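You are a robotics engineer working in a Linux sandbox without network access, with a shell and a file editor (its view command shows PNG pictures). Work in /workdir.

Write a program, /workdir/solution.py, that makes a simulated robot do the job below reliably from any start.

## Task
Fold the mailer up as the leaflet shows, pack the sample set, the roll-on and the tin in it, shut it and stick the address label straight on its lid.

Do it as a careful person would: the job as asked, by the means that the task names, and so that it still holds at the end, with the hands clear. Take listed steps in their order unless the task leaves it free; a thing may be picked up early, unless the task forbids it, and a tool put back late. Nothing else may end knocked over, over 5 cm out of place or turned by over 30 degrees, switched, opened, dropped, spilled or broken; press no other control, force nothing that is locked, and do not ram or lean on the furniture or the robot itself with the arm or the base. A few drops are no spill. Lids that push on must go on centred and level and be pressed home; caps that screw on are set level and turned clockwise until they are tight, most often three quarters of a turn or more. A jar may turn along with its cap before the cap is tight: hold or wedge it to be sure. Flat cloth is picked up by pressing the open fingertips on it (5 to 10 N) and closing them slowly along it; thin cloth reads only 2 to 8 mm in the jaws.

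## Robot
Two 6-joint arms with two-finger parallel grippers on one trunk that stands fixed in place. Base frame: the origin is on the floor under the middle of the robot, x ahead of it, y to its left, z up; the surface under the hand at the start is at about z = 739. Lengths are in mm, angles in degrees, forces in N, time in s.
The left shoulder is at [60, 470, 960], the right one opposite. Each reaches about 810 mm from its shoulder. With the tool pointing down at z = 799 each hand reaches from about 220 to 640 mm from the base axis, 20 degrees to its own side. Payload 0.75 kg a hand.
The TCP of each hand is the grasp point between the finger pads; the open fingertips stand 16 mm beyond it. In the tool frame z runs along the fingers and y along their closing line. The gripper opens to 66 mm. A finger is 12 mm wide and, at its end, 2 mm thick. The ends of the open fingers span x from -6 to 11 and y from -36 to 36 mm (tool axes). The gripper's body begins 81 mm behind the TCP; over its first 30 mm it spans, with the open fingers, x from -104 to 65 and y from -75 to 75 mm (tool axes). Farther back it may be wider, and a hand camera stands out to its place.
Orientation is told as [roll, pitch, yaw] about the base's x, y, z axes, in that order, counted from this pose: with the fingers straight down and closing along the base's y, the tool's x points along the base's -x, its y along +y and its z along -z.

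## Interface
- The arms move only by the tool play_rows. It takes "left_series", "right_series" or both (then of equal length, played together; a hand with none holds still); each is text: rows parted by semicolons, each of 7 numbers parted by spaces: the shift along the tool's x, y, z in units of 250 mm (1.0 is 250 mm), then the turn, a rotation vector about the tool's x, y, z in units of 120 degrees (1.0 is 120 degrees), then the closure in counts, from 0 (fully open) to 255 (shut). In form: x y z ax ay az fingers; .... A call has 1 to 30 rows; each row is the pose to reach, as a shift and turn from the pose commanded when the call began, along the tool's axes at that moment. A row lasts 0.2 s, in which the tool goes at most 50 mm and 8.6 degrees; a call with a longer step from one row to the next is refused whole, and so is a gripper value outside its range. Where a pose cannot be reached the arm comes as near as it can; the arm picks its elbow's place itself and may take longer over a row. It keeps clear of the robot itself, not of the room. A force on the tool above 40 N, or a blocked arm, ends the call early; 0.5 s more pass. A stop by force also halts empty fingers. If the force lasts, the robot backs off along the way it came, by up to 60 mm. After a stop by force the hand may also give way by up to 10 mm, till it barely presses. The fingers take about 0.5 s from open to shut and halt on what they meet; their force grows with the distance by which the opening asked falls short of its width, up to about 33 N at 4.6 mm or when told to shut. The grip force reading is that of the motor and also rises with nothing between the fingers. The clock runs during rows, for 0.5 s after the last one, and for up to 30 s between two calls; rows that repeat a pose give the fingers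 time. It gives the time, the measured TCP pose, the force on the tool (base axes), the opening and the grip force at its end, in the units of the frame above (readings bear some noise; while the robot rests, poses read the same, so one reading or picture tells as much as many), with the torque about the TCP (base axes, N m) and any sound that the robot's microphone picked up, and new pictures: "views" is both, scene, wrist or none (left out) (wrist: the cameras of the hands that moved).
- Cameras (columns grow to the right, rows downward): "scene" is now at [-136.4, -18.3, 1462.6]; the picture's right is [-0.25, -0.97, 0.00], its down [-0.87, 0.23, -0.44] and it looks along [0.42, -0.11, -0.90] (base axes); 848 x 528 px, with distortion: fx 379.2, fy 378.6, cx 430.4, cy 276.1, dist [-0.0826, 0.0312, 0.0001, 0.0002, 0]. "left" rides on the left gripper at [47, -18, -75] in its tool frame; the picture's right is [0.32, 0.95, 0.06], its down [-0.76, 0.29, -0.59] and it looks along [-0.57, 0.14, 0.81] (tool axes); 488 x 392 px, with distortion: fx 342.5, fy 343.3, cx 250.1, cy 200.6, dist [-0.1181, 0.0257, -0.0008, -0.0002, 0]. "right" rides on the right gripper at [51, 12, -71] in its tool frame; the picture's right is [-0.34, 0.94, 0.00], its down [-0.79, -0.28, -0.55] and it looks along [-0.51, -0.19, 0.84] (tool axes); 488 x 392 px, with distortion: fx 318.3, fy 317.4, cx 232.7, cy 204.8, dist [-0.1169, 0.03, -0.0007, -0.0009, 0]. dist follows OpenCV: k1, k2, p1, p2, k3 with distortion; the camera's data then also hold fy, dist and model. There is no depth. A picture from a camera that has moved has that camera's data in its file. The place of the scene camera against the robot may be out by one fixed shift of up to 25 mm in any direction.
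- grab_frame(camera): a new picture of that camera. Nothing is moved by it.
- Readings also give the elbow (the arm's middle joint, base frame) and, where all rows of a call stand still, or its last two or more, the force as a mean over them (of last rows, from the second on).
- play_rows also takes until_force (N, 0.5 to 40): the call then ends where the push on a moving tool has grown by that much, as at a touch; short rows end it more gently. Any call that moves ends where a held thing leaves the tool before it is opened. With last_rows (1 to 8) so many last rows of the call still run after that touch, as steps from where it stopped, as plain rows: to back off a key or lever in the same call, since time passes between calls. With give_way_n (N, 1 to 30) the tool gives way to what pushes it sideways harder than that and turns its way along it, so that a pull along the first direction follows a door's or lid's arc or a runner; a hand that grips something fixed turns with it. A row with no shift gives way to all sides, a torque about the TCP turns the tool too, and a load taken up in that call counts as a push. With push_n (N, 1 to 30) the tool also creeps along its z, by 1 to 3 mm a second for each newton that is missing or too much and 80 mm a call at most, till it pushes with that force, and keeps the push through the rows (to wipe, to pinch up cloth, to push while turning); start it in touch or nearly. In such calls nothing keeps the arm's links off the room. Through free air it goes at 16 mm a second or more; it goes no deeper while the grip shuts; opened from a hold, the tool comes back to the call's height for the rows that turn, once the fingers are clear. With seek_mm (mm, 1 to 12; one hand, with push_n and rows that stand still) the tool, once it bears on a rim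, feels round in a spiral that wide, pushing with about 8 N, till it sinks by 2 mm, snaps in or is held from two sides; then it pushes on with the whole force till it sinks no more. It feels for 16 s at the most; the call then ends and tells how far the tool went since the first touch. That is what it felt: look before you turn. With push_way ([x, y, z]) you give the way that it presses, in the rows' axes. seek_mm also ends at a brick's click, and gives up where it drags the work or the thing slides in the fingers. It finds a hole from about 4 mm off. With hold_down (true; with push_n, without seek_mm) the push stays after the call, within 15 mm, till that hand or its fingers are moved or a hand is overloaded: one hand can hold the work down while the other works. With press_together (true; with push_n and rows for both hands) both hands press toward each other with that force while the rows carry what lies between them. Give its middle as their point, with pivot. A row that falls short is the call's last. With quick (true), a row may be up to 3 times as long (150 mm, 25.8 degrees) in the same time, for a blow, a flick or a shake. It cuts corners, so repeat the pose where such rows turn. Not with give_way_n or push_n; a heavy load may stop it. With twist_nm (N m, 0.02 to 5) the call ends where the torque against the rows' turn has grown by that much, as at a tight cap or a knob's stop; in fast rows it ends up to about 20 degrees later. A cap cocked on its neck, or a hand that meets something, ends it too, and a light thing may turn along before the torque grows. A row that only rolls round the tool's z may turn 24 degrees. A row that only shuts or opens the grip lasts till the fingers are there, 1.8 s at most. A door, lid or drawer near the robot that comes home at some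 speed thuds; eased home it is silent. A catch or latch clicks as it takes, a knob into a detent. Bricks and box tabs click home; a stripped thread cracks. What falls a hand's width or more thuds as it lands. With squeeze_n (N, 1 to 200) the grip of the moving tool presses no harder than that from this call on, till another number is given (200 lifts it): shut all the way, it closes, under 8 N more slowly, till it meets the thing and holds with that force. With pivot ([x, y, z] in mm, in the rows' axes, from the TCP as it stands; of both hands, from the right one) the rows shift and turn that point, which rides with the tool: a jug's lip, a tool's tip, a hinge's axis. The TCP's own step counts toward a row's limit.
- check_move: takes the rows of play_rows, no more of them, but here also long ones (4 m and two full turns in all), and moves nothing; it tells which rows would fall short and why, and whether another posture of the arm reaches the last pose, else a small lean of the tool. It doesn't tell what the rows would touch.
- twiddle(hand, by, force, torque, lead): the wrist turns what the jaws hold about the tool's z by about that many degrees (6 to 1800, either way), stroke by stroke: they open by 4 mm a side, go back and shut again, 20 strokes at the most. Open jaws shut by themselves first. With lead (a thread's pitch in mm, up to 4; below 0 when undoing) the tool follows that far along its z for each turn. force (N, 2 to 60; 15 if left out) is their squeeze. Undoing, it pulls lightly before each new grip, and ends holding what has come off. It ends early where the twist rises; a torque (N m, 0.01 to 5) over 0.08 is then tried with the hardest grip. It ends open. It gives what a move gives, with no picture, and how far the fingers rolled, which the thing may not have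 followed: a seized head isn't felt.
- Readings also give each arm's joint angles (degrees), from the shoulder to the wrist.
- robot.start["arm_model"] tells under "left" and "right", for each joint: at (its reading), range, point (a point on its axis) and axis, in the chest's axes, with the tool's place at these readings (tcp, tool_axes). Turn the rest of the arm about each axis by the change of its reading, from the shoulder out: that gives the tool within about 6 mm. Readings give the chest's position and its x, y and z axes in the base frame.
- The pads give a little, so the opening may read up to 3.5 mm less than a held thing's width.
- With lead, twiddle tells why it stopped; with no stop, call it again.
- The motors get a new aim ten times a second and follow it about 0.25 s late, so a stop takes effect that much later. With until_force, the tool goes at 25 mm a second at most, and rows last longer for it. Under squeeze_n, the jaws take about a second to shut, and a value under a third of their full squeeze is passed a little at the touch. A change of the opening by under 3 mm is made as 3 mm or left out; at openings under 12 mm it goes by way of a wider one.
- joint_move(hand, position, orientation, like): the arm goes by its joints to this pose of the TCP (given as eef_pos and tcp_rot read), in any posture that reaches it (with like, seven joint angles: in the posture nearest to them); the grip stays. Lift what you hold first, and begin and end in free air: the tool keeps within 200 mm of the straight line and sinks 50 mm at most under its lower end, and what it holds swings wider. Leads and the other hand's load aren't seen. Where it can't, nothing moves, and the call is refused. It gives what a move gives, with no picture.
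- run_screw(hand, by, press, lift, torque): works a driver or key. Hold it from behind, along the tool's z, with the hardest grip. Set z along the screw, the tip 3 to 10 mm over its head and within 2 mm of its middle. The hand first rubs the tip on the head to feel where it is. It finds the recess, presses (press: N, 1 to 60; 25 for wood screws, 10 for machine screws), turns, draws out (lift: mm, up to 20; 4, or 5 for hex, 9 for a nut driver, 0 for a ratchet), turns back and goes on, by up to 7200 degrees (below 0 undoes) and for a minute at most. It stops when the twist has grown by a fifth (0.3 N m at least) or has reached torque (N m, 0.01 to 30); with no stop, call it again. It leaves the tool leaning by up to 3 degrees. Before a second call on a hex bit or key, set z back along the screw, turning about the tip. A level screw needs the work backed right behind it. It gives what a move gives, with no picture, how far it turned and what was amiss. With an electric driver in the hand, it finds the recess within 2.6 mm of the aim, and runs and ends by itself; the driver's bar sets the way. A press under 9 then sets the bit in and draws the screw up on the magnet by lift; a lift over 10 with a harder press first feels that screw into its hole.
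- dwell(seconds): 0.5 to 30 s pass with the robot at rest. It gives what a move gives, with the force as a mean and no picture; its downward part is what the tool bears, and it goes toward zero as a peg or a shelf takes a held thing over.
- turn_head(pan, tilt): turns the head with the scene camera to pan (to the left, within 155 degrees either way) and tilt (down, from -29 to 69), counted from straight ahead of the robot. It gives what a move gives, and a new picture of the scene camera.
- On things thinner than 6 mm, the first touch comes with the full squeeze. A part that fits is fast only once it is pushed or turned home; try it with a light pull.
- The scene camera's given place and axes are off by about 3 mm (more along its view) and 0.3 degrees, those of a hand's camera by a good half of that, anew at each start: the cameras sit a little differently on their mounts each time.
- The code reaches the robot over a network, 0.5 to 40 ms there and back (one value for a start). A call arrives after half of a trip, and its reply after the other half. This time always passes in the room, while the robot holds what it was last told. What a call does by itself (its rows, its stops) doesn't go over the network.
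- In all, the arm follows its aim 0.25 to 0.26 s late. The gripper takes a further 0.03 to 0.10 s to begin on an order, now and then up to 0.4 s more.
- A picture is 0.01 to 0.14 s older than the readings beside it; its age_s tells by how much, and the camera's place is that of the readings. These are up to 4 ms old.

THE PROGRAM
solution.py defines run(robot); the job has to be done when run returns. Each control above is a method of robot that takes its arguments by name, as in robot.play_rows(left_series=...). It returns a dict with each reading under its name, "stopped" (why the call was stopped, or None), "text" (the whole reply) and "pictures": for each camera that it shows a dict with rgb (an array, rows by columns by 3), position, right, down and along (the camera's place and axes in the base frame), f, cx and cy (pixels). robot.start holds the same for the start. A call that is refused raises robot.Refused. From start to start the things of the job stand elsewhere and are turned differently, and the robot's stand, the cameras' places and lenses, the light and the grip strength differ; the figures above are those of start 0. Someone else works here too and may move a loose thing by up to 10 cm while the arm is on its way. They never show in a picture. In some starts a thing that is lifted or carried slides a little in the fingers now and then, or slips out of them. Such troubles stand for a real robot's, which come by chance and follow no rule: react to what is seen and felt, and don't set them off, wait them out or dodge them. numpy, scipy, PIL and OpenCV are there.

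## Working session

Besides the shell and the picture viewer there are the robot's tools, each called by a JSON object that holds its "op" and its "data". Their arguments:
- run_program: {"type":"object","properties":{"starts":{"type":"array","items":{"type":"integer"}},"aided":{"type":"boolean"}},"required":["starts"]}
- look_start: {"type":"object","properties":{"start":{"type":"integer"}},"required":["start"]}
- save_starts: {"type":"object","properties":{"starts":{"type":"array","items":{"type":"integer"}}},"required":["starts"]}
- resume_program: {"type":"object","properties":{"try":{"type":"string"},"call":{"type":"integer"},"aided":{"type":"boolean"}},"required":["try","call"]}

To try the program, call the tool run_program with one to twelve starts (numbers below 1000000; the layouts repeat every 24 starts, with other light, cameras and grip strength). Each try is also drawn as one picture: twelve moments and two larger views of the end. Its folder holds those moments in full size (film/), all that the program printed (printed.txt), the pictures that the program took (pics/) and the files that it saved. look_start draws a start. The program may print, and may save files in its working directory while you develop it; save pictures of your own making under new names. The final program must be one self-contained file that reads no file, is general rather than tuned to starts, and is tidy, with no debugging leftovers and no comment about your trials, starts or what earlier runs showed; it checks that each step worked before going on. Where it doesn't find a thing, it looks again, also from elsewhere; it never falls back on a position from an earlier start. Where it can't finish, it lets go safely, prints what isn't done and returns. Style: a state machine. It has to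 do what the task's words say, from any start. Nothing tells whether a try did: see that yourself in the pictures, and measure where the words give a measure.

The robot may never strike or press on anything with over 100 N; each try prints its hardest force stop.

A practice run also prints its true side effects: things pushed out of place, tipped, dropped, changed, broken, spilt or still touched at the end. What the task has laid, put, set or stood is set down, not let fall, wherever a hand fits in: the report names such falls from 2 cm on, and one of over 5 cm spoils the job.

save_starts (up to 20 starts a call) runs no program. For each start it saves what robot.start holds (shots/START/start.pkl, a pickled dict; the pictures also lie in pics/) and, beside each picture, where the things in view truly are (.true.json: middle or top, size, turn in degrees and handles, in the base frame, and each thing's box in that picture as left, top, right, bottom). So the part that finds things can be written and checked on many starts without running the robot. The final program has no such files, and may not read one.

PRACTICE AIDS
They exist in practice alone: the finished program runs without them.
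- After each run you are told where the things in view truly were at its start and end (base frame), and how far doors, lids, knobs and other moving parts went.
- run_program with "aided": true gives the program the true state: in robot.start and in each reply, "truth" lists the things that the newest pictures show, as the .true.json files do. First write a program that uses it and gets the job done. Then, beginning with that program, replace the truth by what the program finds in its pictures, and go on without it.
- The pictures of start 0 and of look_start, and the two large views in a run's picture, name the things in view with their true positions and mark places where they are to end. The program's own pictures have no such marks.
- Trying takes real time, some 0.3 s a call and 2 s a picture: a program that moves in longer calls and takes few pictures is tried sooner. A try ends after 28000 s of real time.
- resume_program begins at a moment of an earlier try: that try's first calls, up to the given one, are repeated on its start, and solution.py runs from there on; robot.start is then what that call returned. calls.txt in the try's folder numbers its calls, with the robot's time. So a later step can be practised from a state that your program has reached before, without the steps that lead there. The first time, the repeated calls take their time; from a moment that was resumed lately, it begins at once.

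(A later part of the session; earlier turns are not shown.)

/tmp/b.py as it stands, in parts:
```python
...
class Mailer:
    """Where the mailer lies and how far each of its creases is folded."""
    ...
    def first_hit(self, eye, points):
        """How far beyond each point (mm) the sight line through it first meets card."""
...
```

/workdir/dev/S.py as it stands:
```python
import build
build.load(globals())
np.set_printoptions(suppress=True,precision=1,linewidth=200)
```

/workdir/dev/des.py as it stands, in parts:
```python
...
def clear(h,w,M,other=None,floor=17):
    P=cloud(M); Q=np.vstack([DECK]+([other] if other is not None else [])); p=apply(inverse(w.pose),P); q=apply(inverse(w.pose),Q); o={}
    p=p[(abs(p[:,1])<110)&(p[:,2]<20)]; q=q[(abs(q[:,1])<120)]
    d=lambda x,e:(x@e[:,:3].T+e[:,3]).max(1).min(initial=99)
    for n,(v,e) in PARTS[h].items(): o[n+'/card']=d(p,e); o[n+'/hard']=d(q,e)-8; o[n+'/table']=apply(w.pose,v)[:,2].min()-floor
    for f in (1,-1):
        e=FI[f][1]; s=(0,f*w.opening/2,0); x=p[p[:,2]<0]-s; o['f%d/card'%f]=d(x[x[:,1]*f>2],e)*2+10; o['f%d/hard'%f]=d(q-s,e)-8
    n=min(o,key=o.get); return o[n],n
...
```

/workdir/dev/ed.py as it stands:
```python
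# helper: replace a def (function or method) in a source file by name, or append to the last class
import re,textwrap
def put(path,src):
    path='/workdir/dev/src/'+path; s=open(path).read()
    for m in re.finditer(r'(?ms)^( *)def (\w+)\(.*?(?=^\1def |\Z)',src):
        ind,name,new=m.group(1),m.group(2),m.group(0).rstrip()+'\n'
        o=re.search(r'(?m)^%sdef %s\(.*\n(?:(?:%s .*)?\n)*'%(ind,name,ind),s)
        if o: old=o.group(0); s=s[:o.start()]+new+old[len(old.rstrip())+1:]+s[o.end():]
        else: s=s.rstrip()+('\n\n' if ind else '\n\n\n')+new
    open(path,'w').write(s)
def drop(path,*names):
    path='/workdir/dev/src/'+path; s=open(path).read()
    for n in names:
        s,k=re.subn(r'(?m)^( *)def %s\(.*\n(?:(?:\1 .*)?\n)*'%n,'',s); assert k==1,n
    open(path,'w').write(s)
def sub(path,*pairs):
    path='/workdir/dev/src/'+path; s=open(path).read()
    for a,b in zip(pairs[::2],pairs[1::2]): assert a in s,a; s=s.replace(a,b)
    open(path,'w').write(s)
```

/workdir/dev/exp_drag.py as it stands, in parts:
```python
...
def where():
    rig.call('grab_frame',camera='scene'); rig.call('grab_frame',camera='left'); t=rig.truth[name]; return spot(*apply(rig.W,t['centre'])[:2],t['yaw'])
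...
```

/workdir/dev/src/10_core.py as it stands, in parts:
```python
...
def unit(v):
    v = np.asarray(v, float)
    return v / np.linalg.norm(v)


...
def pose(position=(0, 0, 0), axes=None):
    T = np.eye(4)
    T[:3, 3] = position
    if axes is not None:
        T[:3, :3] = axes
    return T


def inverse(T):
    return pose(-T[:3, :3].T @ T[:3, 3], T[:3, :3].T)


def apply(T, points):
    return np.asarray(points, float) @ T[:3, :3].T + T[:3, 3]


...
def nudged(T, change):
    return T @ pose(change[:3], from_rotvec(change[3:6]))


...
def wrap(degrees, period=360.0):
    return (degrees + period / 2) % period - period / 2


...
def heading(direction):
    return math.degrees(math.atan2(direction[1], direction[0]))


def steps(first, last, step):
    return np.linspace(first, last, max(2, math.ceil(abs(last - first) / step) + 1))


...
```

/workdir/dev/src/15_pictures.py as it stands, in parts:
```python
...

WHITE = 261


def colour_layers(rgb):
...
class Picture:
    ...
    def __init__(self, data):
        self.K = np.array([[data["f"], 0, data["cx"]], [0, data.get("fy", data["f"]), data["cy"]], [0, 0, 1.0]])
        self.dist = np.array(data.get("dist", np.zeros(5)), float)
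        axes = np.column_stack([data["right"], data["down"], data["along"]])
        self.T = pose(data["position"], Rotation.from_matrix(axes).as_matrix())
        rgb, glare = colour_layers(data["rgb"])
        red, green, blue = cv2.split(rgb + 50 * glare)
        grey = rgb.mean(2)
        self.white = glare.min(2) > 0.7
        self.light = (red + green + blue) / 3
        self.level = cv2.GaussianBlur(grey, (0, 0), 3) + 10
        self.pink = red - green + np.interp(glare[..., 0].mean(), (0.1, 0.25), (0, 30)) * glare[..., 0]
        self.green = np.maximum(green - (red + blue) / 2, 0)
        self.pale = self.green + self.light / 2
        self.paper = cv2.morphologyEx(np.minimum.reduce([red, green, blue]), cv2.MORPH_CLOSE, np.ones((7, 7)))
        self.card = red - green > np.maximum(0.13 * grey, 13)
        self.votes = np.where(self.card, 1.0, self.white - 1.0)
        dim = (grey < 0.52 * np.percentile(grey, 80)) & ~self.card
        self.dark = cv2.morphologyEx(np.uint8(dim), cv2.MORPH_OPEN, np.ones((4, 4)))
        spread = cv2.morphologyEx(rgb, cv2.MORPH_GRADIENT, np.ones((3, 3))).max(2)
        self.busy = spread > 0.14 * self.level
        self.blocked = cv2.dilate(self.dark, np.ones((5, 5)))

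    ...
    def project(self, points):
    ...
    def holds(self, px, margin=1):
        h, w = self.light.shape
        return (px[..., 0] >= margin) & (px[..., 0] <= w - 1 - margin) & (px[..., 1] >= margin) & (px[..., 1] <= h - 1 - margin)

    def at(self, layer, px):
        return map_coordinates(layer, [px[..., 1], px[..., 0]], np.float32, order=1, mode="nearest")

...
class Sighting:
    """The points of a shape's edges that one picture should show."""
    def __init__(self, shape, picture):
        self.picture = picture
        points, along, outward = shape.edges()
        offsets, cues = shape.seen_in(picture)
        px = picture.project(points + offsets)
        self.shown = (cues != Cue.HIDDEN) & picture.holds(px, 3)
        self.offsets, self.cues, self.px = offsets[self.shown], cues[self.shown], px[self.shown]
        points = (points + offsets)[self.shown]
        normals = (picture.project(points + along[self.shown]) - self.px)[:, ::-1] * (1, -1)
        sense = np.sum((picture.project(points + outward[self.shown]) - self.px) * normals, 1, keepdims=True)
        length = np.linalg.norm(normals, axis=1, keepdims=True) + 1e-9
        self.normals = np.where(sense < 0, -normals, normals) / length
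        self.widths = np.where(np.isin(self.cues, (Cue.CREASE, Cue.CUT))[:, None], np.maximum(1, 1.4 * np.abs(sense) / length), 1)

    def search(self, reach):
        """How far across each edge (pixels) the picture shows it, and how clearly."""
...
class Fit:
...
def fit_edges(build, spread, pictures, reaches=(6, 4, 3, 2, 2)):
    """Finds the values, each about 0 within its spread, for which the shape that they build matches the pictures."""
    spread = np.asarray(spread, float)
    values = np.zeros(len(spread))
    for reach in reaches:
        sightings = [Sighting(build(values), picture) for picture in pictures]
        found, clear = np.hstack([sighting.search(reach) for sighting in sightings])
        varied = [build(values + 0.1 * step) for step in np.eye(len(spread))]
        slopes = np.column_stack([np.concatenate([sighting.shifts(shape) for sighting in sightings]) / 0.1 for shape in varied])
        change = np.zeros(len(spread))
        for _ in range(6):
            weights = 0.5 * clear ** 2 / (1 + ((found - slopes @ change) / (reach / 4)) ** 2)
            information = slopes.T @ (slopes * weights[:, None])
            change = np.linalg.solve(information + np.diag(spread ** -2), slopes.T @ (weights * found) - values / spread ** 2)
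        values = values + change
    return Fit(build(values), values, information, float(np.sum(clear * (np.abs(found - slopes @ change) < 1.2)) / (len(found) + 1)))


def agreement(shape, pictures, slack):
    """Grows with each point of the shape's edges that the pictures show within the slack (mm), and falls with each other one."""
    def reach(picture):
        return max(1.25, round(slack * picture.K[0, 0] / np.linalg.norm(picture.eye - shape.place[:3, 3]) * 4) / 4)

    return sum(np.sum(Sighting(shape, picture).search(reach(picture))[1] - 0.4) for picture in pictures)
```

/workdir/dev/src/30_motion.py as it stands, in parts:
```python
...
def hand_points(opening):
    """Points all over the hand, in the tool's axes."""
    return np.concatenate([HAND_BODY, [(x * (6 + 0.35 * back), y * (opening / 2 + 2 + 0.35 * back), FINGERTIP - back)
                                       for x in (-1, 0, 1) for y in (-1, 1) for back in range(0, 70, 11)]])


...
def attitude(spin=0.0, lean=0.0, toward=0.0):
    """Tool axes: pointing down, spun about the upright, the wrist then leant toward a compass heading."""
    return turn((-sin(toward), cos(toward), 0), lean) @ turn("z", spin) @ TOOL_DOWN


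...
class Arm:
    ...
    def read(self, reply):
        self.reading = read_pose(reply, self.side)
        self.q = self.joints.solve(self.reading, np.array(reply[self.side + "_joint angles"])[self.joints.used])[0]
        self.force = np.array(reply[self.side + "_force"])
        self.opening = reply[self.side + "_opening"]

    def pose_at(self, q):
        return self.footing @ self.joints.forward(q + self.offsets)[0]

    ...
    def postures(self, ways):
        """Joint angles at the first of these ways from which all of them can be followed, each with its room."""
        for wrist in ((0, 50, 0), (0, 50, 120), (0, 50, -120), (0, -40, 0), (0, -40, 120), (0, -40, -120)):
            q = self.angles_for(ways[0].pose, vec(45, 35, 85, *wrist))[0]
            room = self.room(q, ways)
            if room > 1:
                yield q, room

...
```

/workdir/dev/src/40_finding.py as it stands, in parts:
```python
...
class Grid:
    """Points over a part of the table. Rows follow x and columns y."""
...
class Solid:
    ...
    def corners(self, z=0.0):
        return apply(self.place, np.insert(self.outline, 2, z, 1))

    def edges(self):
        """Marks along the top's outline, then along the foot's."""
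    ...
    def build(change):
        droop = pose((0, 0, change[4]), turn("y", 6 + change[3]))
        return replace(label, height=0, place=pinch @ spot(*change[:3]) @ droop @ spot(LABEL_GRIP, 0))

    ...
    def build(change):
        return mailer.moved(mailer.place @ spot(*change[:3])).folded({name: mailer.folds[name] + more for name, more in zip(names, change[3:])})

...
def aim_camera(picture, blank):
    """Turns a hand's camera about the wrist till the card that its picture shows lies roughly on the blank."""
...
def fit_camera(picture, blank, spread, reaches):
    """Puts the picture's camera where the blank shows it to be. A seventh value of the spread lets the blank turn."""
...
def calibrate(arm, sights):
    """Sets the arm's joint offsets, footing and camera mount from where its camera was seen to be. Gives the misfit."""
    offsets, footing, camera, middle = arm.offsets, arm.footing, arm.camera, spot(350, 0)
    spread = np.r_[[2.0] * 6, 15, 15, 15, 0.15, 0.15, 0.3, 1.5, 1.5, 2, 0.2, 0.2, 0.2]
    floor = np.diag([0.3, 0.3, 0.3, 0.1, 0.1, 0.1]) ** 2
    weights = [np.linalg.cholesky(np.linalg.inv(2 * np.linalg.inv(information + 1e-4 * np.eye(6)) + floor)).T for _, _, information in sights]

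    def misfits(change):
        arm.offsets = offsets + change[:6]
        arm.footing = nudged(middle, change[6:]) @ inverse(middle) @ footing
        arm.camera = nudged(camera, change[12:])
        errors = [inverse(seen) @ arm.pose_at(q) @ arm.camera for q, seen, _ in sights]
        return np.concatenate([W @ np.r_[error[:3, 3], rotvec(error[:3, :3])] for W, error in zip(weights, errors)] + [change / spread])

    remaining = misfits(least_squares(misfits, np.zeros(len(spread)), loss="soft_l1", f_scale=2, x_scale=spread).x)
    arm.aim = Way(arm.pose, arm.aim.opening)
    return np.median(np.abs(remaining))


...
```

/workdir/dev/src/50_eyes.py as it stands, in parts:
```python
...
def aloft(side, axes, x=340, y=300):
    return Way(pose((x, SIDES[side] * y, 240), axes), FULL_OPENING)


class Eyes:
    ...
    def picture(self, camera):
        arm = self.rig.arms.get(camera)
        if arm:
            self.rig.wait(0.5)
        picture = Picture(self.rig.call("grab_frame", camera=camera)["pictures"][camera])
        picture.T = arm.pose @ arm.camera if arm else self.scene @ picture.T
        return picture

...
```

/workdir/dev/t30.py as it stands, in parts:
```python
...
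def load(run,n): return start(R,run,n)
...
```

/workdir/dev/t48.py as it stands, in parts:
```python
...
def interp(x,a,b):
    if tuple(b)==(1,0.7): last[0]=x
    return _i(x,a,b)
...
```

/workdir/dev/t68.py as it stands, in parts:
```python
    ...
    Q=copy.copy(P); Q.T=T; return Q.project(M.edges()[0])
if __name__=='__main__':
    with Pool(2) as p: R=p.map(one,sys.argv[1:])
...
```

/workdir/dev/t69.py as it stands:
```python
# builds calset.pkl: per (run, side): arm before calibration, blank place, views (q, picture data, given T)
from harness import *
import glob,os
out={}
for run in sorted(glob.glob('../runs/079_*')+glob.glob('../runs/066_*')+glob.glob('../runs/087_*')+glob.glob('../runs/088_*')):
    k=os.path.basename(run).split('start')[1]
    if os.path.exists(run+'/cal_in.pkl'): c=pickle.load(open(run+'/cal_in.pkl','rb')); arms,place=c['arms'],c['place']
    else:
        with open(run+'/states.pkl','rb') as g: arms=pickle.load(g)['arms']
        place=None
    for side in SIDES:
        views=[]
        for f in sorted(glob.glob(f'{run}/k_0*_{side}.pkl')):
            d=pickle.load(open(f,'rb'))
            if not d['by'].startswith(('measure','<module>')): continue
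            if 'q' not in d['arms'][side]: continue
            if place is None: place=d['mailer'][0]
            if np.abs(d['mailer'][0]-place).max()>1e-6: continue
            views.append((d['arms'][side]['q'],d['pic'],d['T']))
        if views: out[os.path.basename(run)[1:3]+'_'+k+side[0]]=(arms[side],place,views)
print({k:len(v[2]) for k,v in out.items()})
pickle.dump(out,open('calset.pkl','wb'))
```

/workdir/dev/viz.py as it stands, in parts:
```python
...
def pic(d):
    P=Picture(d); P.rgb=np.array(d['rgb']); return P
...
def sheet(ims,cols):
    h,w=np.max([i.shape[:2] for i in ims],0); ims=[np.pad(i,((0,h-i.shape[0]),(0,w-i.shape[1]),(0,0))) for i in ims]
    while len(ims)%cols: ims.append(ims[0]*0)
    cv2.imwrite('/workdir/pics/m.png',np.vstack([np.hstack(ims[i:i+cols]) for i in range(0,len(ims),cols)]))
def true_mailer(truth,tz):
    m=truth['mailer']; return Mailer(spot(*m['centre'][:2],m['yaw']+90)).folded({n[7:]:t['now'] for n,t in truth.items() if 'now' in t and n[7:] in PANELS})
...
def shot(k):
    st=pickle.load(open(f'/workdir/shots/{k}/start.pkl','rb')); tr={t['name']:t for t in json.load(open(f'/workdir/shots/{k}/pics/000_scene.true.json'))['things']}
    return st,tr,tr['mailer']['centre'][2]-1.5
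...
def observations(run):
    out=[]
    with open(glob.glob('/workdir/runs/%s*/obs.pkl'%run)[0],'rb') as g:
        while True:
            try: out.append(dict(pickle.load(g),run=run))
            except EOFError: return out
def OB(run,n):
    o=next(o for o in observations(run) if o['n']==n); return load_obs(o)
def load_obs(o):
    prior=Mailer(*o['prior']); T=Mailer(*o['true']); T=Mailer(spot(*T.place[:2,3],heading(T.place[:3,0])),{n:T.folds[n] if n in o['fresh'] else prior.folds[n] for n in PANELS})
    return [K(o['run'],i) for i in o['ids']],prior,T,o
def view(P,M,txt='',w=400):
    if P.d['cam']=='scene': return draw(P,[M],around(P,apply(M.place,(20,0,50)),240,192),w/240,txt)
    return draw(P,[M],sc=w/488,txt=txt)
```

```bash
cd /workdir/dev
cat > e_.py <<'EOF'
from ed import *
sub('15_pictures.py',
"        self.pink = red - green + np.interp(glare[..., 0].mean(), (0.1, 0.25), (0, 30)) * glare[..., 0]\n",
"        overexposure = np.interp(glare[..., 0].mean(), (0.1, 0.25), (0, 1))\n        self.pink = red - green + overexposure * (30 * glare[..., 0] + 40 * glare.min(2))\n",
"        self.votes = np.where(self.card, 1.0, self.white - 1.0)\n",
"        self.votes = np.select([self.card, self.white], [1, WV * overexposure], -1)\n",
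"WHITE = 261\n","WHITE = 261\nWV = 0.4\n",
"""        values = values + change
    return Fit(build(values), values, information, float(np.sum(clear * (np.abs(found - slopes @ change) < 1.2)) / (len(found) + 1)))
""","""        values = values + change
    due = sum(np.sum(sighting.due) for sighting in sightings)
    return Fit(build(values), values, information, float(np.sum(clear * (np.abs(found - slopes @ change) < 1.2)) / (due + 1)))
""",
"        self.widths = np.where(np.isin","        self.due = 1 - 0.85 * picture.at(picture.blind, self.px)\n        self.widths = np.where(np.isin",
"        self.light = (red","        self.blind = cv2.erode(np.uint8(self.white), np.ones((5, 5)))\n        self.light = (red",
"""    return sum(np.sum(Sighting(shape, picture).search(reach(picture))[1] - 0.4) for picture in pictures)""",
"""    sightings = [Sighting(shape, picture) for picture in pictures]
    return sum(np.sum(sighting.search(reach(sighting.picture))[1] - 0.4 * sighting.due) for sighting in sightings)""")
EOF
cp -r src /tmp/src_c18; python3 e_.py
cat > t70.py <<'EOF'
# per-picture aiming with synthetic gain, against the calibration at gain 1.  usage: t70.py "levels" [keys]
from viz import *
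import sys,copy,os,S
from multiprocessing import Pool
C=pickle.load(open('calset.pkl','rb'))
def pics(key,level=None):
    arm,place,views=C[key]; ims=[cv2.imdecode(p['rgb'],1) for _,p,_ in views]; gain=level/np.percentile(ims[1][...,1],80) if level else 1; out=[]
    for (q,p,T),im in zip(views,ims):
        P=pic(dict(p,rgb=np.clip(im*float(gain),0,255).astype(np.uint8))); P.T=T; out.append((q,P))
    return copy.deepcopy(arm),Mailer(place),out
def proj(P,T,M):
    Q=copy.copy(P); Q.T=T; return Q.project(M.edges()[0])
def pxerr(P,T,M):
    a=proj(P,T,M); return np.linalg.norm(a-P.project(M.edges()[0]),axis=1)[P.holds(a)].mean()
def one(arg):
    key,level=arg; arm,M,views=pics(key,level); sup=[]; sights=[]
    for q,P in views:
        aim_camera(P,M)
        for reaches in ((20,14,10,6),(5,4,3)): fit=fit_camera(P,M,[20,20,20,4,4,4],reaches)
        sup.append(fit.support)
        if fit.support>.45: sights.append((q,P.T,fit.information))
    mis=calibrate(arm,sights) if sights else 9
    ref=REF.get(key,arm)
    return arm,sup,[pxerr(P,ref.pose_at(q)@ref.camera,M) for q,P in views],mis,max(gap(ref.pose_at(q),arm.pose_at(q))[0] for q,_ in views)
REF=pickle.load(open('calref.pkl','rb')) if os.path.exists('calref.pkl') else {}
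if __name__=='__main__':
    if len(sys.argv)>3: exec(sys.argv[3],S.__dict__)
    keys=[k for k in C if any(w in k for w in sys.argv[2].split())] if len(sys.argv)>2 else list(C)
    for level in eval(sys.argv[1]):
        with Pool(2) as p: R=p.map(one,[(k,level) for k in keys])
        if not REF: REF={k:r[0] for k,r in zip(keys,R)}; pickle.dump(REF,open('calref.pkl','wb'))
        s,e=np.concatenate([r[1] for r in R]),np.concatenate([r[2] for r in R])
        print(level,'n',len(s),'right',np.sum(e<4),'right+accepted',np.sum((e<4)&(s>.45)),'wrong+accepted',np.sum((e>=4)&(s>.45)),'max wrong support %.2f'%s[e>8].max(initial=0),'|',' '.join('%s:%d/%d,%.1f'%(k,np.sum(np.array(r[1])>.45),len(r[1]),r[4]) for k,r in zip(keys,R) if np.sum(np.array(r[1])>.45)<len(r[1])-1 or r[4]>2))
EOF
rm -f calref.pkl; time python3 t70.py "[None]"
```

```text
None n 356 right 339 right+accepted 339 wrong+accepted 0 max wrong support 0.34 | 87_101r:3/10,0.0 87_307l:0/6,0.0
real	1m4.196s
user	1m54.714s
sys	0m0.563s
```

```bash
cd /workdir/dev; time python3 t70.py "[240,275]" "79_"; python3 t68.py 101:right
```

```text
240 n 129 right 107 right+accepted 107 wrong+accepted 3 max wrong support 0.52 | 79_84l:10/11,2.2 79_88r:9/11,0.5 79_90l:5/9,4.9 79_90r:4/11,12.1 79_94r:7/11,3.4
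275 n 129 right 59 right+accepted 59 wrong+accepted 3 max wrong support 0.51 | 79_84l:5/11,3.1 79_86l:5/11,1.9 79_88r:3/11,4.4 79_90l:3/9,42.6 79_90r:1/11,7.8 79_94l:4/10,10.4 79_94r:1/11,3.7 79_95l:5/11,1.5 79_95r:5/11,6.5
101:right 3 mis 0.20 sup 0.76 0.67 0.80 0.31 0.16 0.21 0.23 0.17 0.30 0.43 | px 0 1 0 62 70 76 52 18 10 3 | tcp [475.  -35.2 138.2]
real	0m44.065s
user	1m24.266s
sys	0m0.617s
```

View /workdir/pics/m.png

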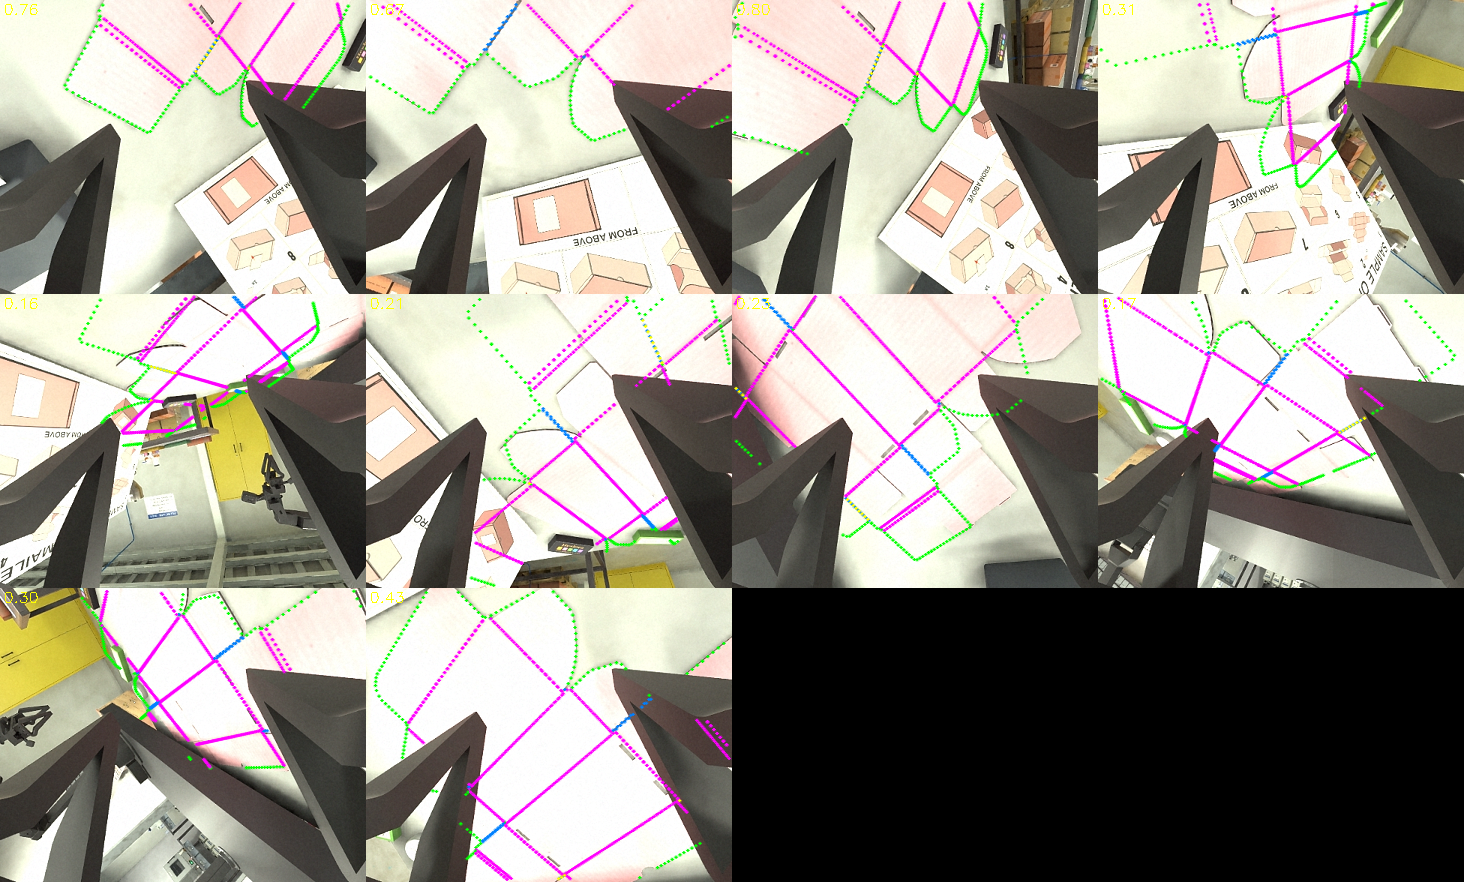

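```bash
cd /workdir/dev; cat > e_.py <<'EOF'
from ed import *
sub('15_pictures.py',"        self.votes = np.select([self.card, self.white], [1, WV * overexposure], -1)\n","        self.votes = np.where(self.card, 1.0, self.white - 1.0)\n","WV = 0.4\n","WV, EW, DIL, NC, BASE = 1, 3, 11, 3, 0.4\n")
put('40_finding.py','''
def edge_evidence(picture):
    """For each of twelve outward directions, how far the picture speaks for an edge of card near each pixel."""
    down, right = np.gradient(-cv2.GaussianBlur(picture.pink, (0, 0), 1))
    clarity, direction = np.minimum(np.hypot(right, down) / (0.03 * picture.level), 1), np.degrees(np.arctan2(down, right))
    edges = [np.float32(clarity * (np.abs(wrap(direction - angle)) < 25) * (picture.blocked == 0)) for angle in range(0, 360, 30)]
    nearby = np.array([cv2.blur(cv2.dilate(edge ** 2, np.ones((DIL, DIL))), (DIL, DIL)) for edge in edges])
    return nearby - BASE * ((picture.blocked | picture.blind) == 0)
def likely_aims(picture, blank):
    """The turns of a hand's camera about the wrist that best lay the card in its picture, and its edges, on the blank."""
    grid, wrist, given = Grid((-200, -700), (900, 700), 3), pose((0, 0, -100)), picture.T
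    cover, evidence = grid.cover(blank.corners()), edge_evidence(picture)
    px = 10 * np.argwhere(picture.blocked[::10, ::10] == 0)[:, ::-1]
    px = px[picture.rays(px) @ given[2, :3] < -0.35]
    rays, votes = picture.rays(px), picture.at(picture.votes, px)
    marks, along, outward = blank.edges()
    outline = np.isinf(blank.first_hit(picture.eye, marks + 4 * outward))
    ends = np.array([marks, marks + along])[:, outline]

    def match(swing):
        T = nudged(given @ wrist, np.r_[0, 0, 0, swing]) @ inverse(wrist)
        points = T[:2, 3] - rays @ T[:2, :3].T * (T[2, 3] / (rays @ T[2, :3]))[:, None]
        first, second = picture.project(apply(given @ inverse(T), ends))
        sector = (np.degrees(np.arctan2(*(second - first).T[::-1])) / 30 + 3).round() % 12
        return (WV * votes @ map_coordinates(cover, ((points - grid.low) / grid.step).T, order=0)
                + EW * map_coordinates(evidence, [sector, *first.T[::-1]], order=0).sum()), T

    swings = np.array(list(itertools.product(steps(-10, 10, 1.25), steps(-10, 10, 1.25), steps(-9, 9, 3))))
    scores, aims = map(np.array, zip(*map(match, swings)))
    for _ in range(NC):
        yield aims[scores.argmax()]
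        scores[np.linalg.norm((swings - swings[scores.argmax()]) / (3, 3, 7), axis=1) < 1] = -np.inf
def locate_camera(picture, blank, guesses):
    """Puts a hand's camera where the blank shows it to be, by the best of the fits from these guesses."""
    fits = []
    for guess in list(guesses):
        picture.T = guess
        for reaches in ((20, 14, 10, 6), (5, 4, 3)):
            fit = fit_camera(picture, blank, [20, 20, 20, 4, 4, 4], reaches)
        fits.append((fit, picture.T))
    fit, picture.T = max(fits, key=lambda pair: pair[0].support)
    return fit
''')
EOF
python3 e_.py
python3 - <<'EOF'
import re
for f in ('t68.py','t70.py'):
    s=open('/workdir/dev/'+f).read()
    s=s.replace("""        aim_camera(P,M)
        for reaches in ((20,14,10,6),(5,4,3)): fit=fit_camera(P,M,[20,20,20,4,4,4],reaches)
""","        fit=locate_camera(P,M,likely_aims(P,M))\n"); open('/workdir/dev/'+f,'w').write(s)
EOF
time python3 t70.py "[240,275]" "79_"; python3 t68.py 307:left 101:right
```

```text
240 n 129 right 125 right+accepted 125 wrong+accepted 0 max wrong support 0.42 | 79_90r:8/11,1.3
275 n 129 right 102 right+accepted 99 wrong+accepted 2 max wrong support 0.47 | 79_84l:8/11,2.4 79_90r:1/11,7.8 79_94l:8/10,1.5 79_94r:3/11,6.4 79_95l:8/11,1.1
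307:left 0 mis 9.00 sup 0.43 0.43 0.26 0.37 0.25 0.27 | px 12 11 11 9 39 35 | tcp [418.8  78.  159.7]
101:right 6 mis 0.44 sup 0.76 0.67 0.80 0.80 0.35 0.70 0.69 0.36 0.32 0.45 | px 0 1 1 0 9 1 0 3 6 0 | tcp [476.9 -34.4 138.2]
real	1m55.934s
user	3m40.733s
sys	0m2.269s
```

```bash
cd /workdir/dev; cat > t71.py <<'EOF'
from t70 import *
ims=[]
for a in sys.argv[1:]:
    key,level,idx=a.split(':'); arm,M,views=pics(key,eval(level))
    for i in eval(idx):
        q,P=views[i]; fit=locate_camera(P,M,likely_aims(P,M)); g=Sighting(M,P); f,c=g.search(3)
        im=cv2.resize(np.clip((P.rgb[...,::-1].astype(float)-130)*2,0,255).astype(np.uint8),None,fx=1,fy=1)
        for p,ok,due in zip(g.px,c*(abs(f)<1.2),g.due): cv2.circle(im,tuple(p.round().astype(int).tolist()),1,(0,200,0) if ok>.5 else (0,0,255) if due>.5 else (255,200,200),-1)
        cv2.putText(im,'%.2f'%fit.support,(3,384),0,.6,(0,255,255),2); ims.append(im)
sheet(ims,3)
EOF
python3 t71.py 87_101r:0:4,7,8 87_307l:0:0,1,2,3,4,5
```

```text
(no output)
```

View /workdir/pics/m.png

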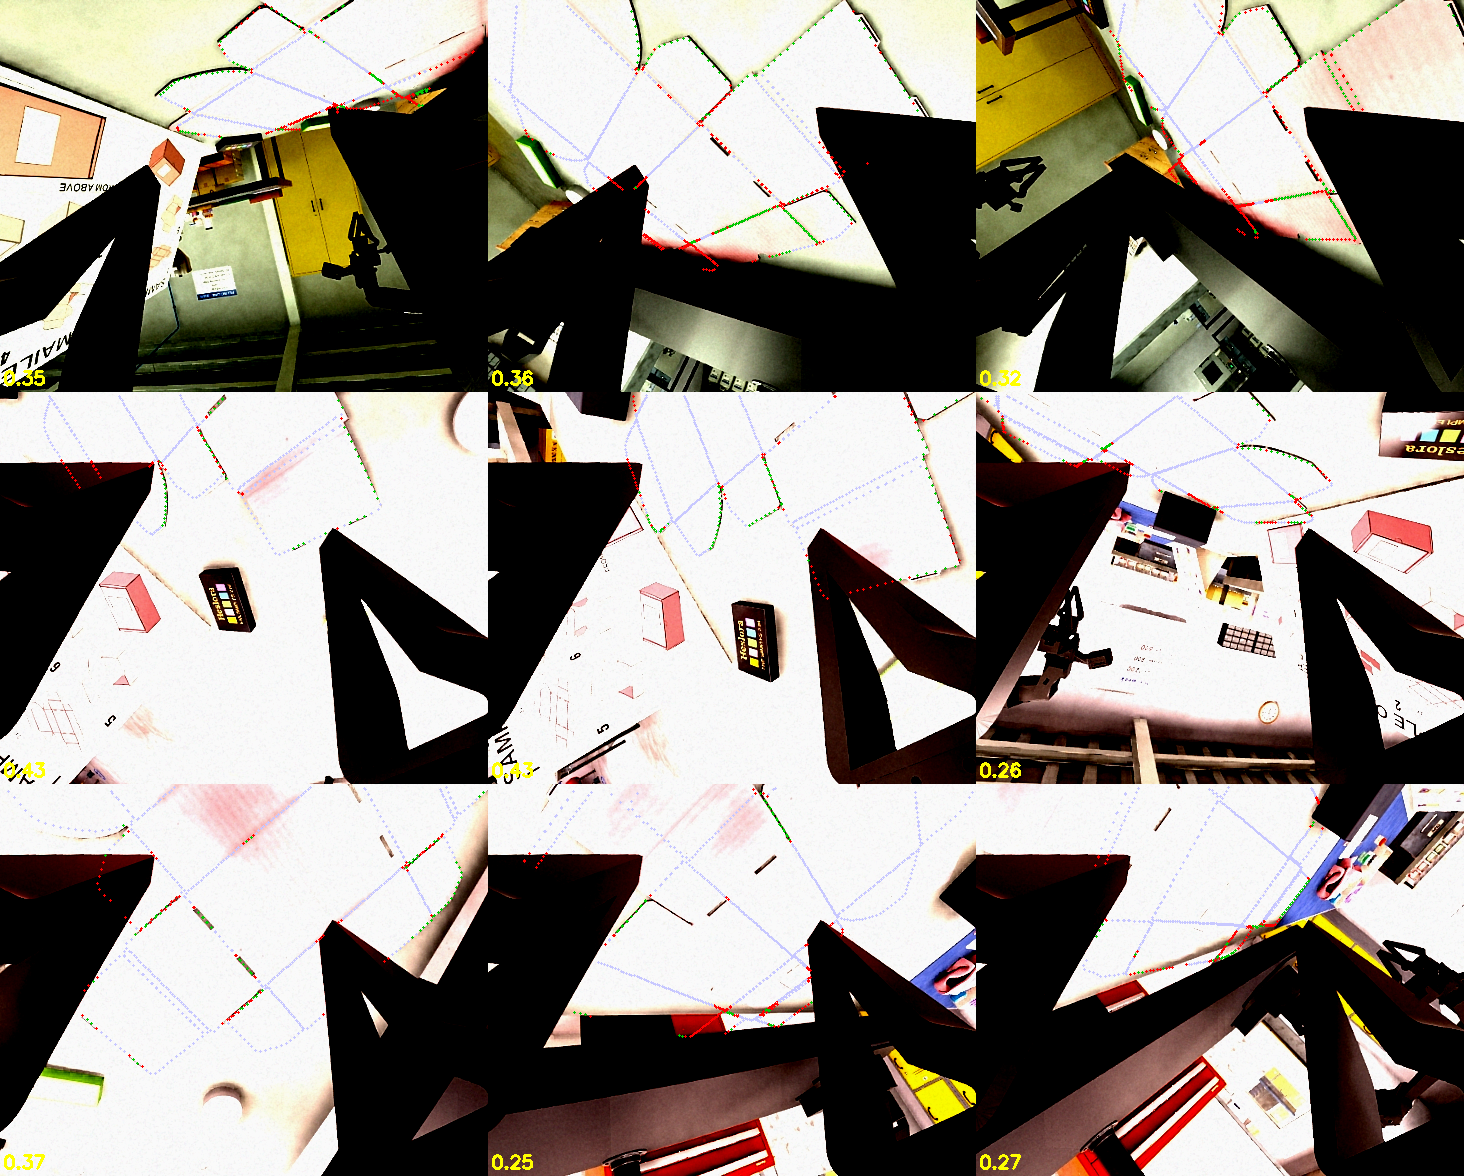

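```bash
cd /workdir/dev; cat > t72.py <<'EOF'
# stores round-1 fits for several gains -> fits.pkl
from t70 import *
def fits(arg):
    key,level=arg; arm,M,views=pics(key,level); out=[]
    for q,P in views:
        f=locate_camera(P,M,likely_aims(P,M)); out.append((f.support,(q,P.T,f.information)))
    return out
if __name__=='__main__':
    jobs=[(k,None) for k in C]+[(k,l) for l in (250,275) for k in C if k[:2] in('79','66')]
    with Pool(2) as p: pickle.dump(dict(zip(jobs,p.map(fits,jobs))),open('fits.pkl','wb'))
EOF
time python3 t72.py
```

```text
real	6m32.862s
user	12m7.319s
sys	0m6.064s
```

```bash
cd /workdir/dev; cat > e_.py <<'EOF'
from ed import *
sub('40_finding.py',"""    remaining = misfits(least_squares(misfits, np.zeros(len(spread)), loss="soft_l1", f_scale=2, x_scale=spread).x)
    arm.aim = Way(arm.pose, arm.aim.opening)
    return np.median(np.abs(remaining))
""","""    while True:
        remaining = misfits(least_squares(misfits, np.zeros(len(spread)), loss="soft_l1", f_scale=2, x_scale=spread).x)
        discord = np.linalg.norm(remaining[:-len(spread)].reshape(-1, 6), axis=1)
        LOG.append(discord)
        if np.all(discord < DISC):
            break
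        del sights[discord.argmax()], weights[discord.argmax()]
    arm.aim = Way(arm.pose, arm.aim.opening)
    return len(sights)
""")
sub('15_pictures.py',"WHITE = 261\n","WHITE = 261\nLOG, DISC = [], 7\n")
EOF
python3 e_.py; cat > t73.py <<'EOF'
from t70 import *
F=pickle.load(open('fits.pkl','rb'))
def f(a):
    (key,level),least,disc=a; S.DISC=disc; S.LOG.clear(); arm=copy.deepcopy(C[key][0]); ref=REF[key]; sights=[s for sup,s in F[key,level] if sup>least]; n0=len(sights)
    n=calibrate(arm,sights)
    return n0,n,max(gap(ref.pose_at(q),arm.pose_at(q))[0] for q,*_ in C[key][2]),S.LOG[0].max(initial=0)
if __name__=='__main__':
  for least,disc in eval(sys.argv[1]):
    with Pool(2) as p: R=dict(zip(F,p.map(f,[(j,least,disc) for j in F])))
    print('least',least,'disc',disc,'first discord (plain)',np.sort([r[3] for j,r in R.items() if not j[1]]))
    for level in (None,250,275):
        r={j[0]:v for j,v in R.items() if j[1]==level}; print('  ',level,'median err %.1f'%np.median([v[2] for v in r.values()]),' '.join('%s:%d>%d,%.1f'%(k,*v[:3]) for k,v in r.items() if v[1]<6 or v[2]>2))
EOF
time python3 t73.py "[(.45,99),(.25,7),(.33,7),(.25,5)]"
```

```text
least 0.45 disc 99 first discord (plain) [0.  1.4 1.6 1.9 1.9 1.9 2.  2.  2.1 2.1 2.1 2.2 2.3 2.3 2.3 2.3 2.4 2.4 2.4 2.4 2.5 2.5 2.5 2.6 2.6 2.6 2.6 2.7 3.  3.  3.1 3.2 3.3 3.4]
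   None median err 0.0 87_101r:6>6,2.7 87_307l:0>0,0.0
   250 median err 1.0 79_90r:5>5,2.3 79_94r:9>9,2.5
   275 median err 1.5 66_35r:7>7,2.8 66_49r:9>9,2.7 66_54r:2>2,23.1 66_59l:11>11,2.7 79_84l:8>8,2.4 79_90r:1>1,7.8 79_94r:3>3,6.4
least 0.25 disc 7 first discord (plain) [  1.4   1.6   1.9   1.9   1.9   2.    2.    2.1   2.1   2.1   2.2   2.3   2.3   2.3   2.4   2.4   2.4   2.4   2.5   2.5   2.5   2.6   2.6   2.6   2.6   2.7   3.    3.    3.1   3.2   3.3   3.4  22.
 109.6]
   None median err 0.0 87_101r:10>8,4.1 87_307l:6>2,11.7
   250 median err 1.0 79_90r:11>5,2.3 79_94r:11>8,2.6
   275 median err 1.5 66_49r:11>10,3.0 66_54l:10>5,1.3 66_54r:8>2,8.2 66_59l:11>11,2.7 79_84l:11>9,2.8 79_90r:11>3,9.6 79_94l:10>9,2.4 79_94r:11>3,6.9
least 0.33 disc 7 first discord (plain) [ 1.4  1.6  1.9  1.9  1.9  2.   2.   2.1  2.1  2.1  2.2  2.3  2.3  2.3  2.4  2.4  2.4  2.4  2.5  2.5  2.5  2.6  2.6  2.6  2.6  2.7  3.   3.   3.1  3.2  3.3  3.4  7.2 22.6]
   None median err 0.0 87_101r:9>8,4.1 87_307l:3>2,11.7
   250 median err 1.0 79_90r:9>5,2.3 79_94r:10>8,2.6
   275 median err 1.5 66_49r:11>10,3.0 66_54l:10>5,1.3 66_54r:6>2,8.2 66_59l:11>11,2.7 79_84l:10>9,2.8 79_90r:4>2,13.3 79_94l:10>9,2.4 79_94r:7>3,6.9
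least 0.25 disc 5 first discord (plain) [  1.4   1.6   1.9   1.9   1.9   2.    2.    2.1   2.1   2.1   2.2   2.3   2.3   2.3   2.4   2.4   2.4   2.4   2.5   2.5   2.5   2.6   2.6   2.6   2.6   2.7   3.    3.    3.1   3.2   3.3   3.4  22.
 109.6]
   None median err 0.0 87_101r:10>7,2.8 87_307l:6>1,17.2
   250 median err 1.0 79_90r:11>5,2.3 79_94r:11>8,2.6
   275 median err 1.4 66_54l:10>5,1.3 66_54r:8>2,8.2 66_59l:11>11,2.7 79_84l:11>8,3.3 79_90r:11>1,7.8 79_94l:10>9,2.4 79_94r:11>3,6.9
real	1m13.682s
user	2m18.931s
sys	0m0.321s
```

```bash
cd /workdir/dev; cat > t74.py <<'EOF'
# which calibration views are reachable, and by what pull toward the shoulder
from viz import *
for k in range(24):
    st,tr,tz=shot(k); M=true_mailer(tr,tz); o='%d (%.0f %.0f %.0f)'%(k,*M.place[:2,3],heading(M.place[:3,0]))
    for side,s in SIDES.items():
        arm=Arm(st,side); o+=' | '
        for spin,lean,toward,u,v,distance in CALIBRATION_VIEWS:
            axes=attitude(s*spin,lean,s*toward); position=apply(M.place,(u,s*v,0))-axes@(distance*vec(-sin(21),0,cos(21))+arm.camera[:3,3])
            lh=LABEL.height+45-(hand_points(FULL_OPENING)@axes[2]).min(); d=unit(np.r_[arm.shoulder-position[:2],0])
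            o+=' '+next((str(n) if n else '.' for n in (0,30,60,90,120) if list(arm.postures([aloft(side,axes),Way(pose(np.maximum(position+n*d,(290,-999,lh)),axes))]))),'X')
    print(o)
EOF
python3 t74.py
```

```text
0 (309 -64 -14) |  . . . . . . . . . . . |  . . . . . . . . . . .
1 (313 -30 -2) |  . . . . . . . . . . . |  . . . . . . . . . . .
2 (315 -145 -15) |  . 60 . . . 60 . . . . 30 |  . . . . . . . . . . .
3 (299 -94 -20) |  . 30 . . . 30 . . . . . |  . . . . . . . . . . .
4 (293 -57 13) |  . . . . . . . . . . . |  . . . . . . . . . . .
5 (307 11 30) |  . . . . . . . . . . . |  . . . . . . . . . . .
6 (319 -123 -3) |  . 30 . . . . . . . . . |  . . . . . . . . . . .
7 (302 -187 21) |  . . . . . . . . . . . |  . . . . . . . . . . .
8 (284 -26 -4) |  . . . . . . . . . . . |  . . . . . . . . . . .
9 (262 -52 -36) |  . . . . . . . . . . . |  . . . . . . . . . . .
10 (261 -97 15) |  . . . . . . . . . . . |  . . . . . . . . . . .
11 (297 -207 22) |  . . . . . . . . . . . |  . . . . . . . . . . .
12 (285 -124 2) |  . . . . . . . . . . . |  . . . . . . . . . . .
13 (259 -83 1) |  . . . . . . . . . . . |  . . . . . . . . . . .
14 (276 40 4) |  . . . . . . . . . . . |  . . . . . . . . . . .
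15 (322 -56 -27) |  . 30 . . . 30 . . . . . |  . . . . . . . . . . .
16 (317 -72 17) |  . . . . . . . . . . . |  . . . . . . . . . . .
17 (252 -78 4) |  . . . . . . . . . . . |  . . . . . . . . . . .
18 (303 -140 -7) |  . 30 . . . 30 . . . . . |  . . . . . . . . . . .
19 (346 -114 -27) |  . 90 . 30 . 90 30 . . . 60 |  . . . . . . . . . . .
20 (324 13 -9) |  . . . . . . . . . . . |  . . . . . . . . . . .
21 (322 -170 -9) |  . 60 . . . 60 . . . . 60 |  . . . . . . . . . . .
22 (292 -130 -3) |  . . . . . . . . . . . |  . . . . . . . . . . .
23 (289 -9 6) |  . . . . . . . . . . . |  . . . . . . . . . . .
```

```bash
cd /workdir/dev; sed -n 1,175p src/60_hands.py
```

```text
# ---------------------------------------------------------------- handwork on the mailer

CREASE_STIFFNESS = 0.024
SETTING_TIME = 8
FULL_SQUEEZE = 200
RIDING_LEAN = 69
HOLDING_FORCE = {Hold.BACK_WALL: 11, Hold.FRONT_WALL: 18}


def spring_force(name, fold, rest, radius):
    """About how hard a panel pushes back, at this distance from its crease."""
    return CREASE_STIFFNESS * PANELS[name].width * np.clip(fold - rest, 0, 8 + 0.4 * fold) / radius


def set_after(fold):
    """About where a crease comes to rest after it has been held at this fold."""
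    return 0.68 * (fold - 19)


def on_face(mailer, name, point, axes, gap=0.0):
    """The shut fingertips against the outer face of a panel, at a point of the blank. The axes are in the mailer's frame."""
    frame, axes = mailer.frame(name), mailer.place[:3, :3] @ axes
    bulge = np.abs(frame[:3, 2] @ axes) @ (6, 2, 0)
    return fingertip_at(apply(frame, (*point, -bulge - gap)), axes)


def astride(way, frame, gap):
    """Keeps the leading fingertip of this way where it is, and opens the jaws till the other is behind a panel."""
    axes, tip = way.pose[:3, :3], apply(way.pose, (0, 0, FINGERTIP))
    slope = axes[:, 1] @ frame[:3, 2]
    opening = np.clip((apply(inverse(frame), tip)[2] + gap) / abs(slope), 0, FULL_OPENING)
    return fingertip_at(tip, axes, opening, np.sign(slope)).pushing(way.push)


def pinching(mailer, name, point, spin, opening=0.0, skew=0.0):
    """The fingers on both faces of a panel, pointing at its crease, with their ends on a point of the blank."""
    axes = turn("z", skew) @ attitude(spin, 90, heading(PANELS[name].outward))
    return fingertip_at((*point, CARD / 2), axes, opening).carried(mailer.frame(name))


class Hands:
    """Comings, goings and holds of the hands. Ways are drawn up in the mailer's frame."""

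    def __init__(self, rig, eyes):
        self.rig = rig
        self.arms = rig.arms
        self.eyes = eyes

    @property
    def mailer(self):
        return self.eyes.mailer

    def tip(self, point, axes, opening=0.0, finger=0):
        return fingertip_at(point, axes, opening, finger).carried(self.mailer.place)

    def clearance(self, way, *but):
        """How far (mm) the hand stays from the things round it."""
        gaps = []
        for name, (frame, low, high) in self.eyes.obstacles().items():
            points = apply(inverse(frame) @ way.pose, hand_points(way.opening))
            gaps.append(99 if name in but else np.linalg.norm(points - np.clip(points, low, high), axis=1).min())
        return min(gaps)

    def reaching(self, side, point, spin):
        """Tool axes for a fingertip at this point of the table: leant toward the shoulder as far as the reach asks."""
        back = self.arms[side].shoulder - point[:2]
        return attitude(spin, np.interp(np.linalg.norm(back), (540, 690), (0, 50)), heading(back))

    def station(self, side, way):
        """The same attitude at the hand's waiting place, where it has room to turn."""
        return Way(pose((350, np.clip(self.mailer.place[1, 3], -60, 60) + SIDES[side] * 280, 230), way.pose[:3, :3]), way.opening)

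    def round_lid(self, side, way):
        """Out to the side from a way, from where the station can be reached without meeting the upright lid."""
        s, (_, y, z) = SIDES[side], way.pose[:3, 3]
        return way.shifted((0, s * max(0, 270 - s * (y - np.clip(self.mailer.place[1, 3], -60, 60))), max(0, 130 - z)))

    def prepare(self, side, *ways):
        if self.arms[side].hold:
            self.release(side)
        self.rig.swing(side, [self.station(side, ways[0]), *ways])

    def approach(self, side, plan, *loose):
        """Takes the hand to the first way of a plan (lists of ways), looks from there and draws the plan up afresh."""
        ways = sum(plan(), [])
        self.prepare(side, *ways)
        self.rig.move(side, ways[0])
        self.eyes.observe(side, *loose)
        check(gap(plan()[0][0].pose, ways[0].pose)[0] < 50, "the mailer is no longer as it was")
        return plan()

    def easiest(self, side, plan, choices):
        """The plan for the first of these choices that the arm can follow with ease, or else for the best of them."""
        return max((partial(plan, choice) for choice in choices), key=lambda chosen: self.arms[side].ease(sum(chosen(), [])))

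    def leave(self, side, *ways, looking_at=None):
        """Follows these ways, looks how the folds that are named (with the angles hoped for) stand, and goes to the station."""
        arm, station = self.arms[side], self.station(side, ways[-1])
        self.rig.move(side, *ways)
        if looking_at:
            self.eyes.expect(looking_at)
            self.eyes.observe(side, *looking_at)
        if arm.room(arm.q, [arm.aim, station]) > 0:
            self.rig.move(side, station)
        else:
            self.rig.swing(side, [station])

    def release(self, side):
        """Unloads a hand, opens it unless it only presses, and takes it away."""
        arm = self.arms[side]
        hold, arm.hold = arm.hold, None
        way = Way(arm.pose, arm.aim.opening)
        if gap(way.pose, self.station(side, way).pose)[0] < 30:
            return
        free = way if hold == Hold.PRESS else way.opened(max(way.opening, arm.opening + 16))
        self.rig.move(side, way, free, squeeze_n=FULL_SQUEEZE)
        clear = np.clip(200 - way.pose[2, 3], 0, 110)
        away = free.raised(clear) if way.pose[2, 2] < -0.85 else free.withdrawn(0.8 * clear)
        self.leave(side, away, self.round_lid(side, away))

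    def hold_down(self, side, point, axes, force, opening=0.0):
        def plan():
            return [[self.tip(point, axes, opening).raised(height) for height in (110, 0)]]

        self.touch_down({side: self.approach(side, plan)[0][-1]}, force)
        self.arms[side].hold = Hold.PRESS

    def hold_wall_top(self, side):
        s = SIDES[side]
        if not self.arms[side].hold:
            self.hold_down(side, (-30, s * 89.5, 78), attitude(-s * 90, 35, s * 90), 16, 30)

    def touch_down(self, ways, force, height=110):
        """Sets the fingertips down and presses from where they have come to rest."""
        self.rig.move_both({side: [*map(way.raised, (height, 12, 4, 1.5)), way.raised(1.5).pushing((0, 0, -5))] for side, way in ways.items()})
        self.rig.move_both({side: [Way(self.arms[side].pose, way.opening).pushing((0, 0, -force))] for side, way in ways.items()})

    def drag(self, sides, start, goal, force=6):
        """Slides what these hands press on or grip from one place on the table to another."""
        paths = {}
        for side in sides:
            ways = [self.arms[side].aim.carried(blend(start, goal, t) @ inverse(start)) for t in np.linspace(0, 1, 7)]
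            paths[side] = [b.pushing((0, 0, -force) + 2.5 * unit(b.pose[:3, 3] - a.pose[:3, 3])) for a, b in zip(ways, ways[1:])]
        self.rig.move_both(paths, speed=50)


class Folding(Hands):
    """The motions that fold the mailer."""

    def slide_blank(self, goal):
        """Slides the blank over the table with a fingertip of each hand."""
        holds = {}
        for side, s in SIDES.items():
            on_wall, on_ear = apply(self.mailer.place, [(30, s * 150, CARD), (100, s * 125, CARD)])
            point = on_wall if on_wall[0] > 290 else on_ear
            holds[side] = fingertip_at(point, self.reaching(side, point, heading(self.mailer.place[:3, 0])))
            self.prepare(side, holds[side], holds[side].carried(goal @ inverse(self.mailer.place)))
        self.touch_down(holds, 6)
        self.drag(SIDES, self.mailer.place, goal)
        self.eyes.mailer = self.mailer.moved(goal)
        self.rig.move_both({side: [arm.aim.raised(5), arm.aim.raised(100), self.station(side, arm.aim)] for side, arm in self.arms.items()})
        self.eyes.observe()

    def slide_held(self, side, goal):
        """Slides the mailer with the hand that holds it."""
        self.drag([side], self.mailer.place, goal)
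        self.bear_down(side)
        self.eyes.mailer = self.mailer.moved(goal)
        self.eyes.observe()

    def flap_finger(self, name, along, spin, rake=0.0):
        """Gives the ways of the outer open finger at a flap's free edge: by fold, distance beyond the edge and lean."""
        panel = PANELS[name]
        finger = int(np.sign(attitude(spin)[:, 1] @ panel.outward))
```

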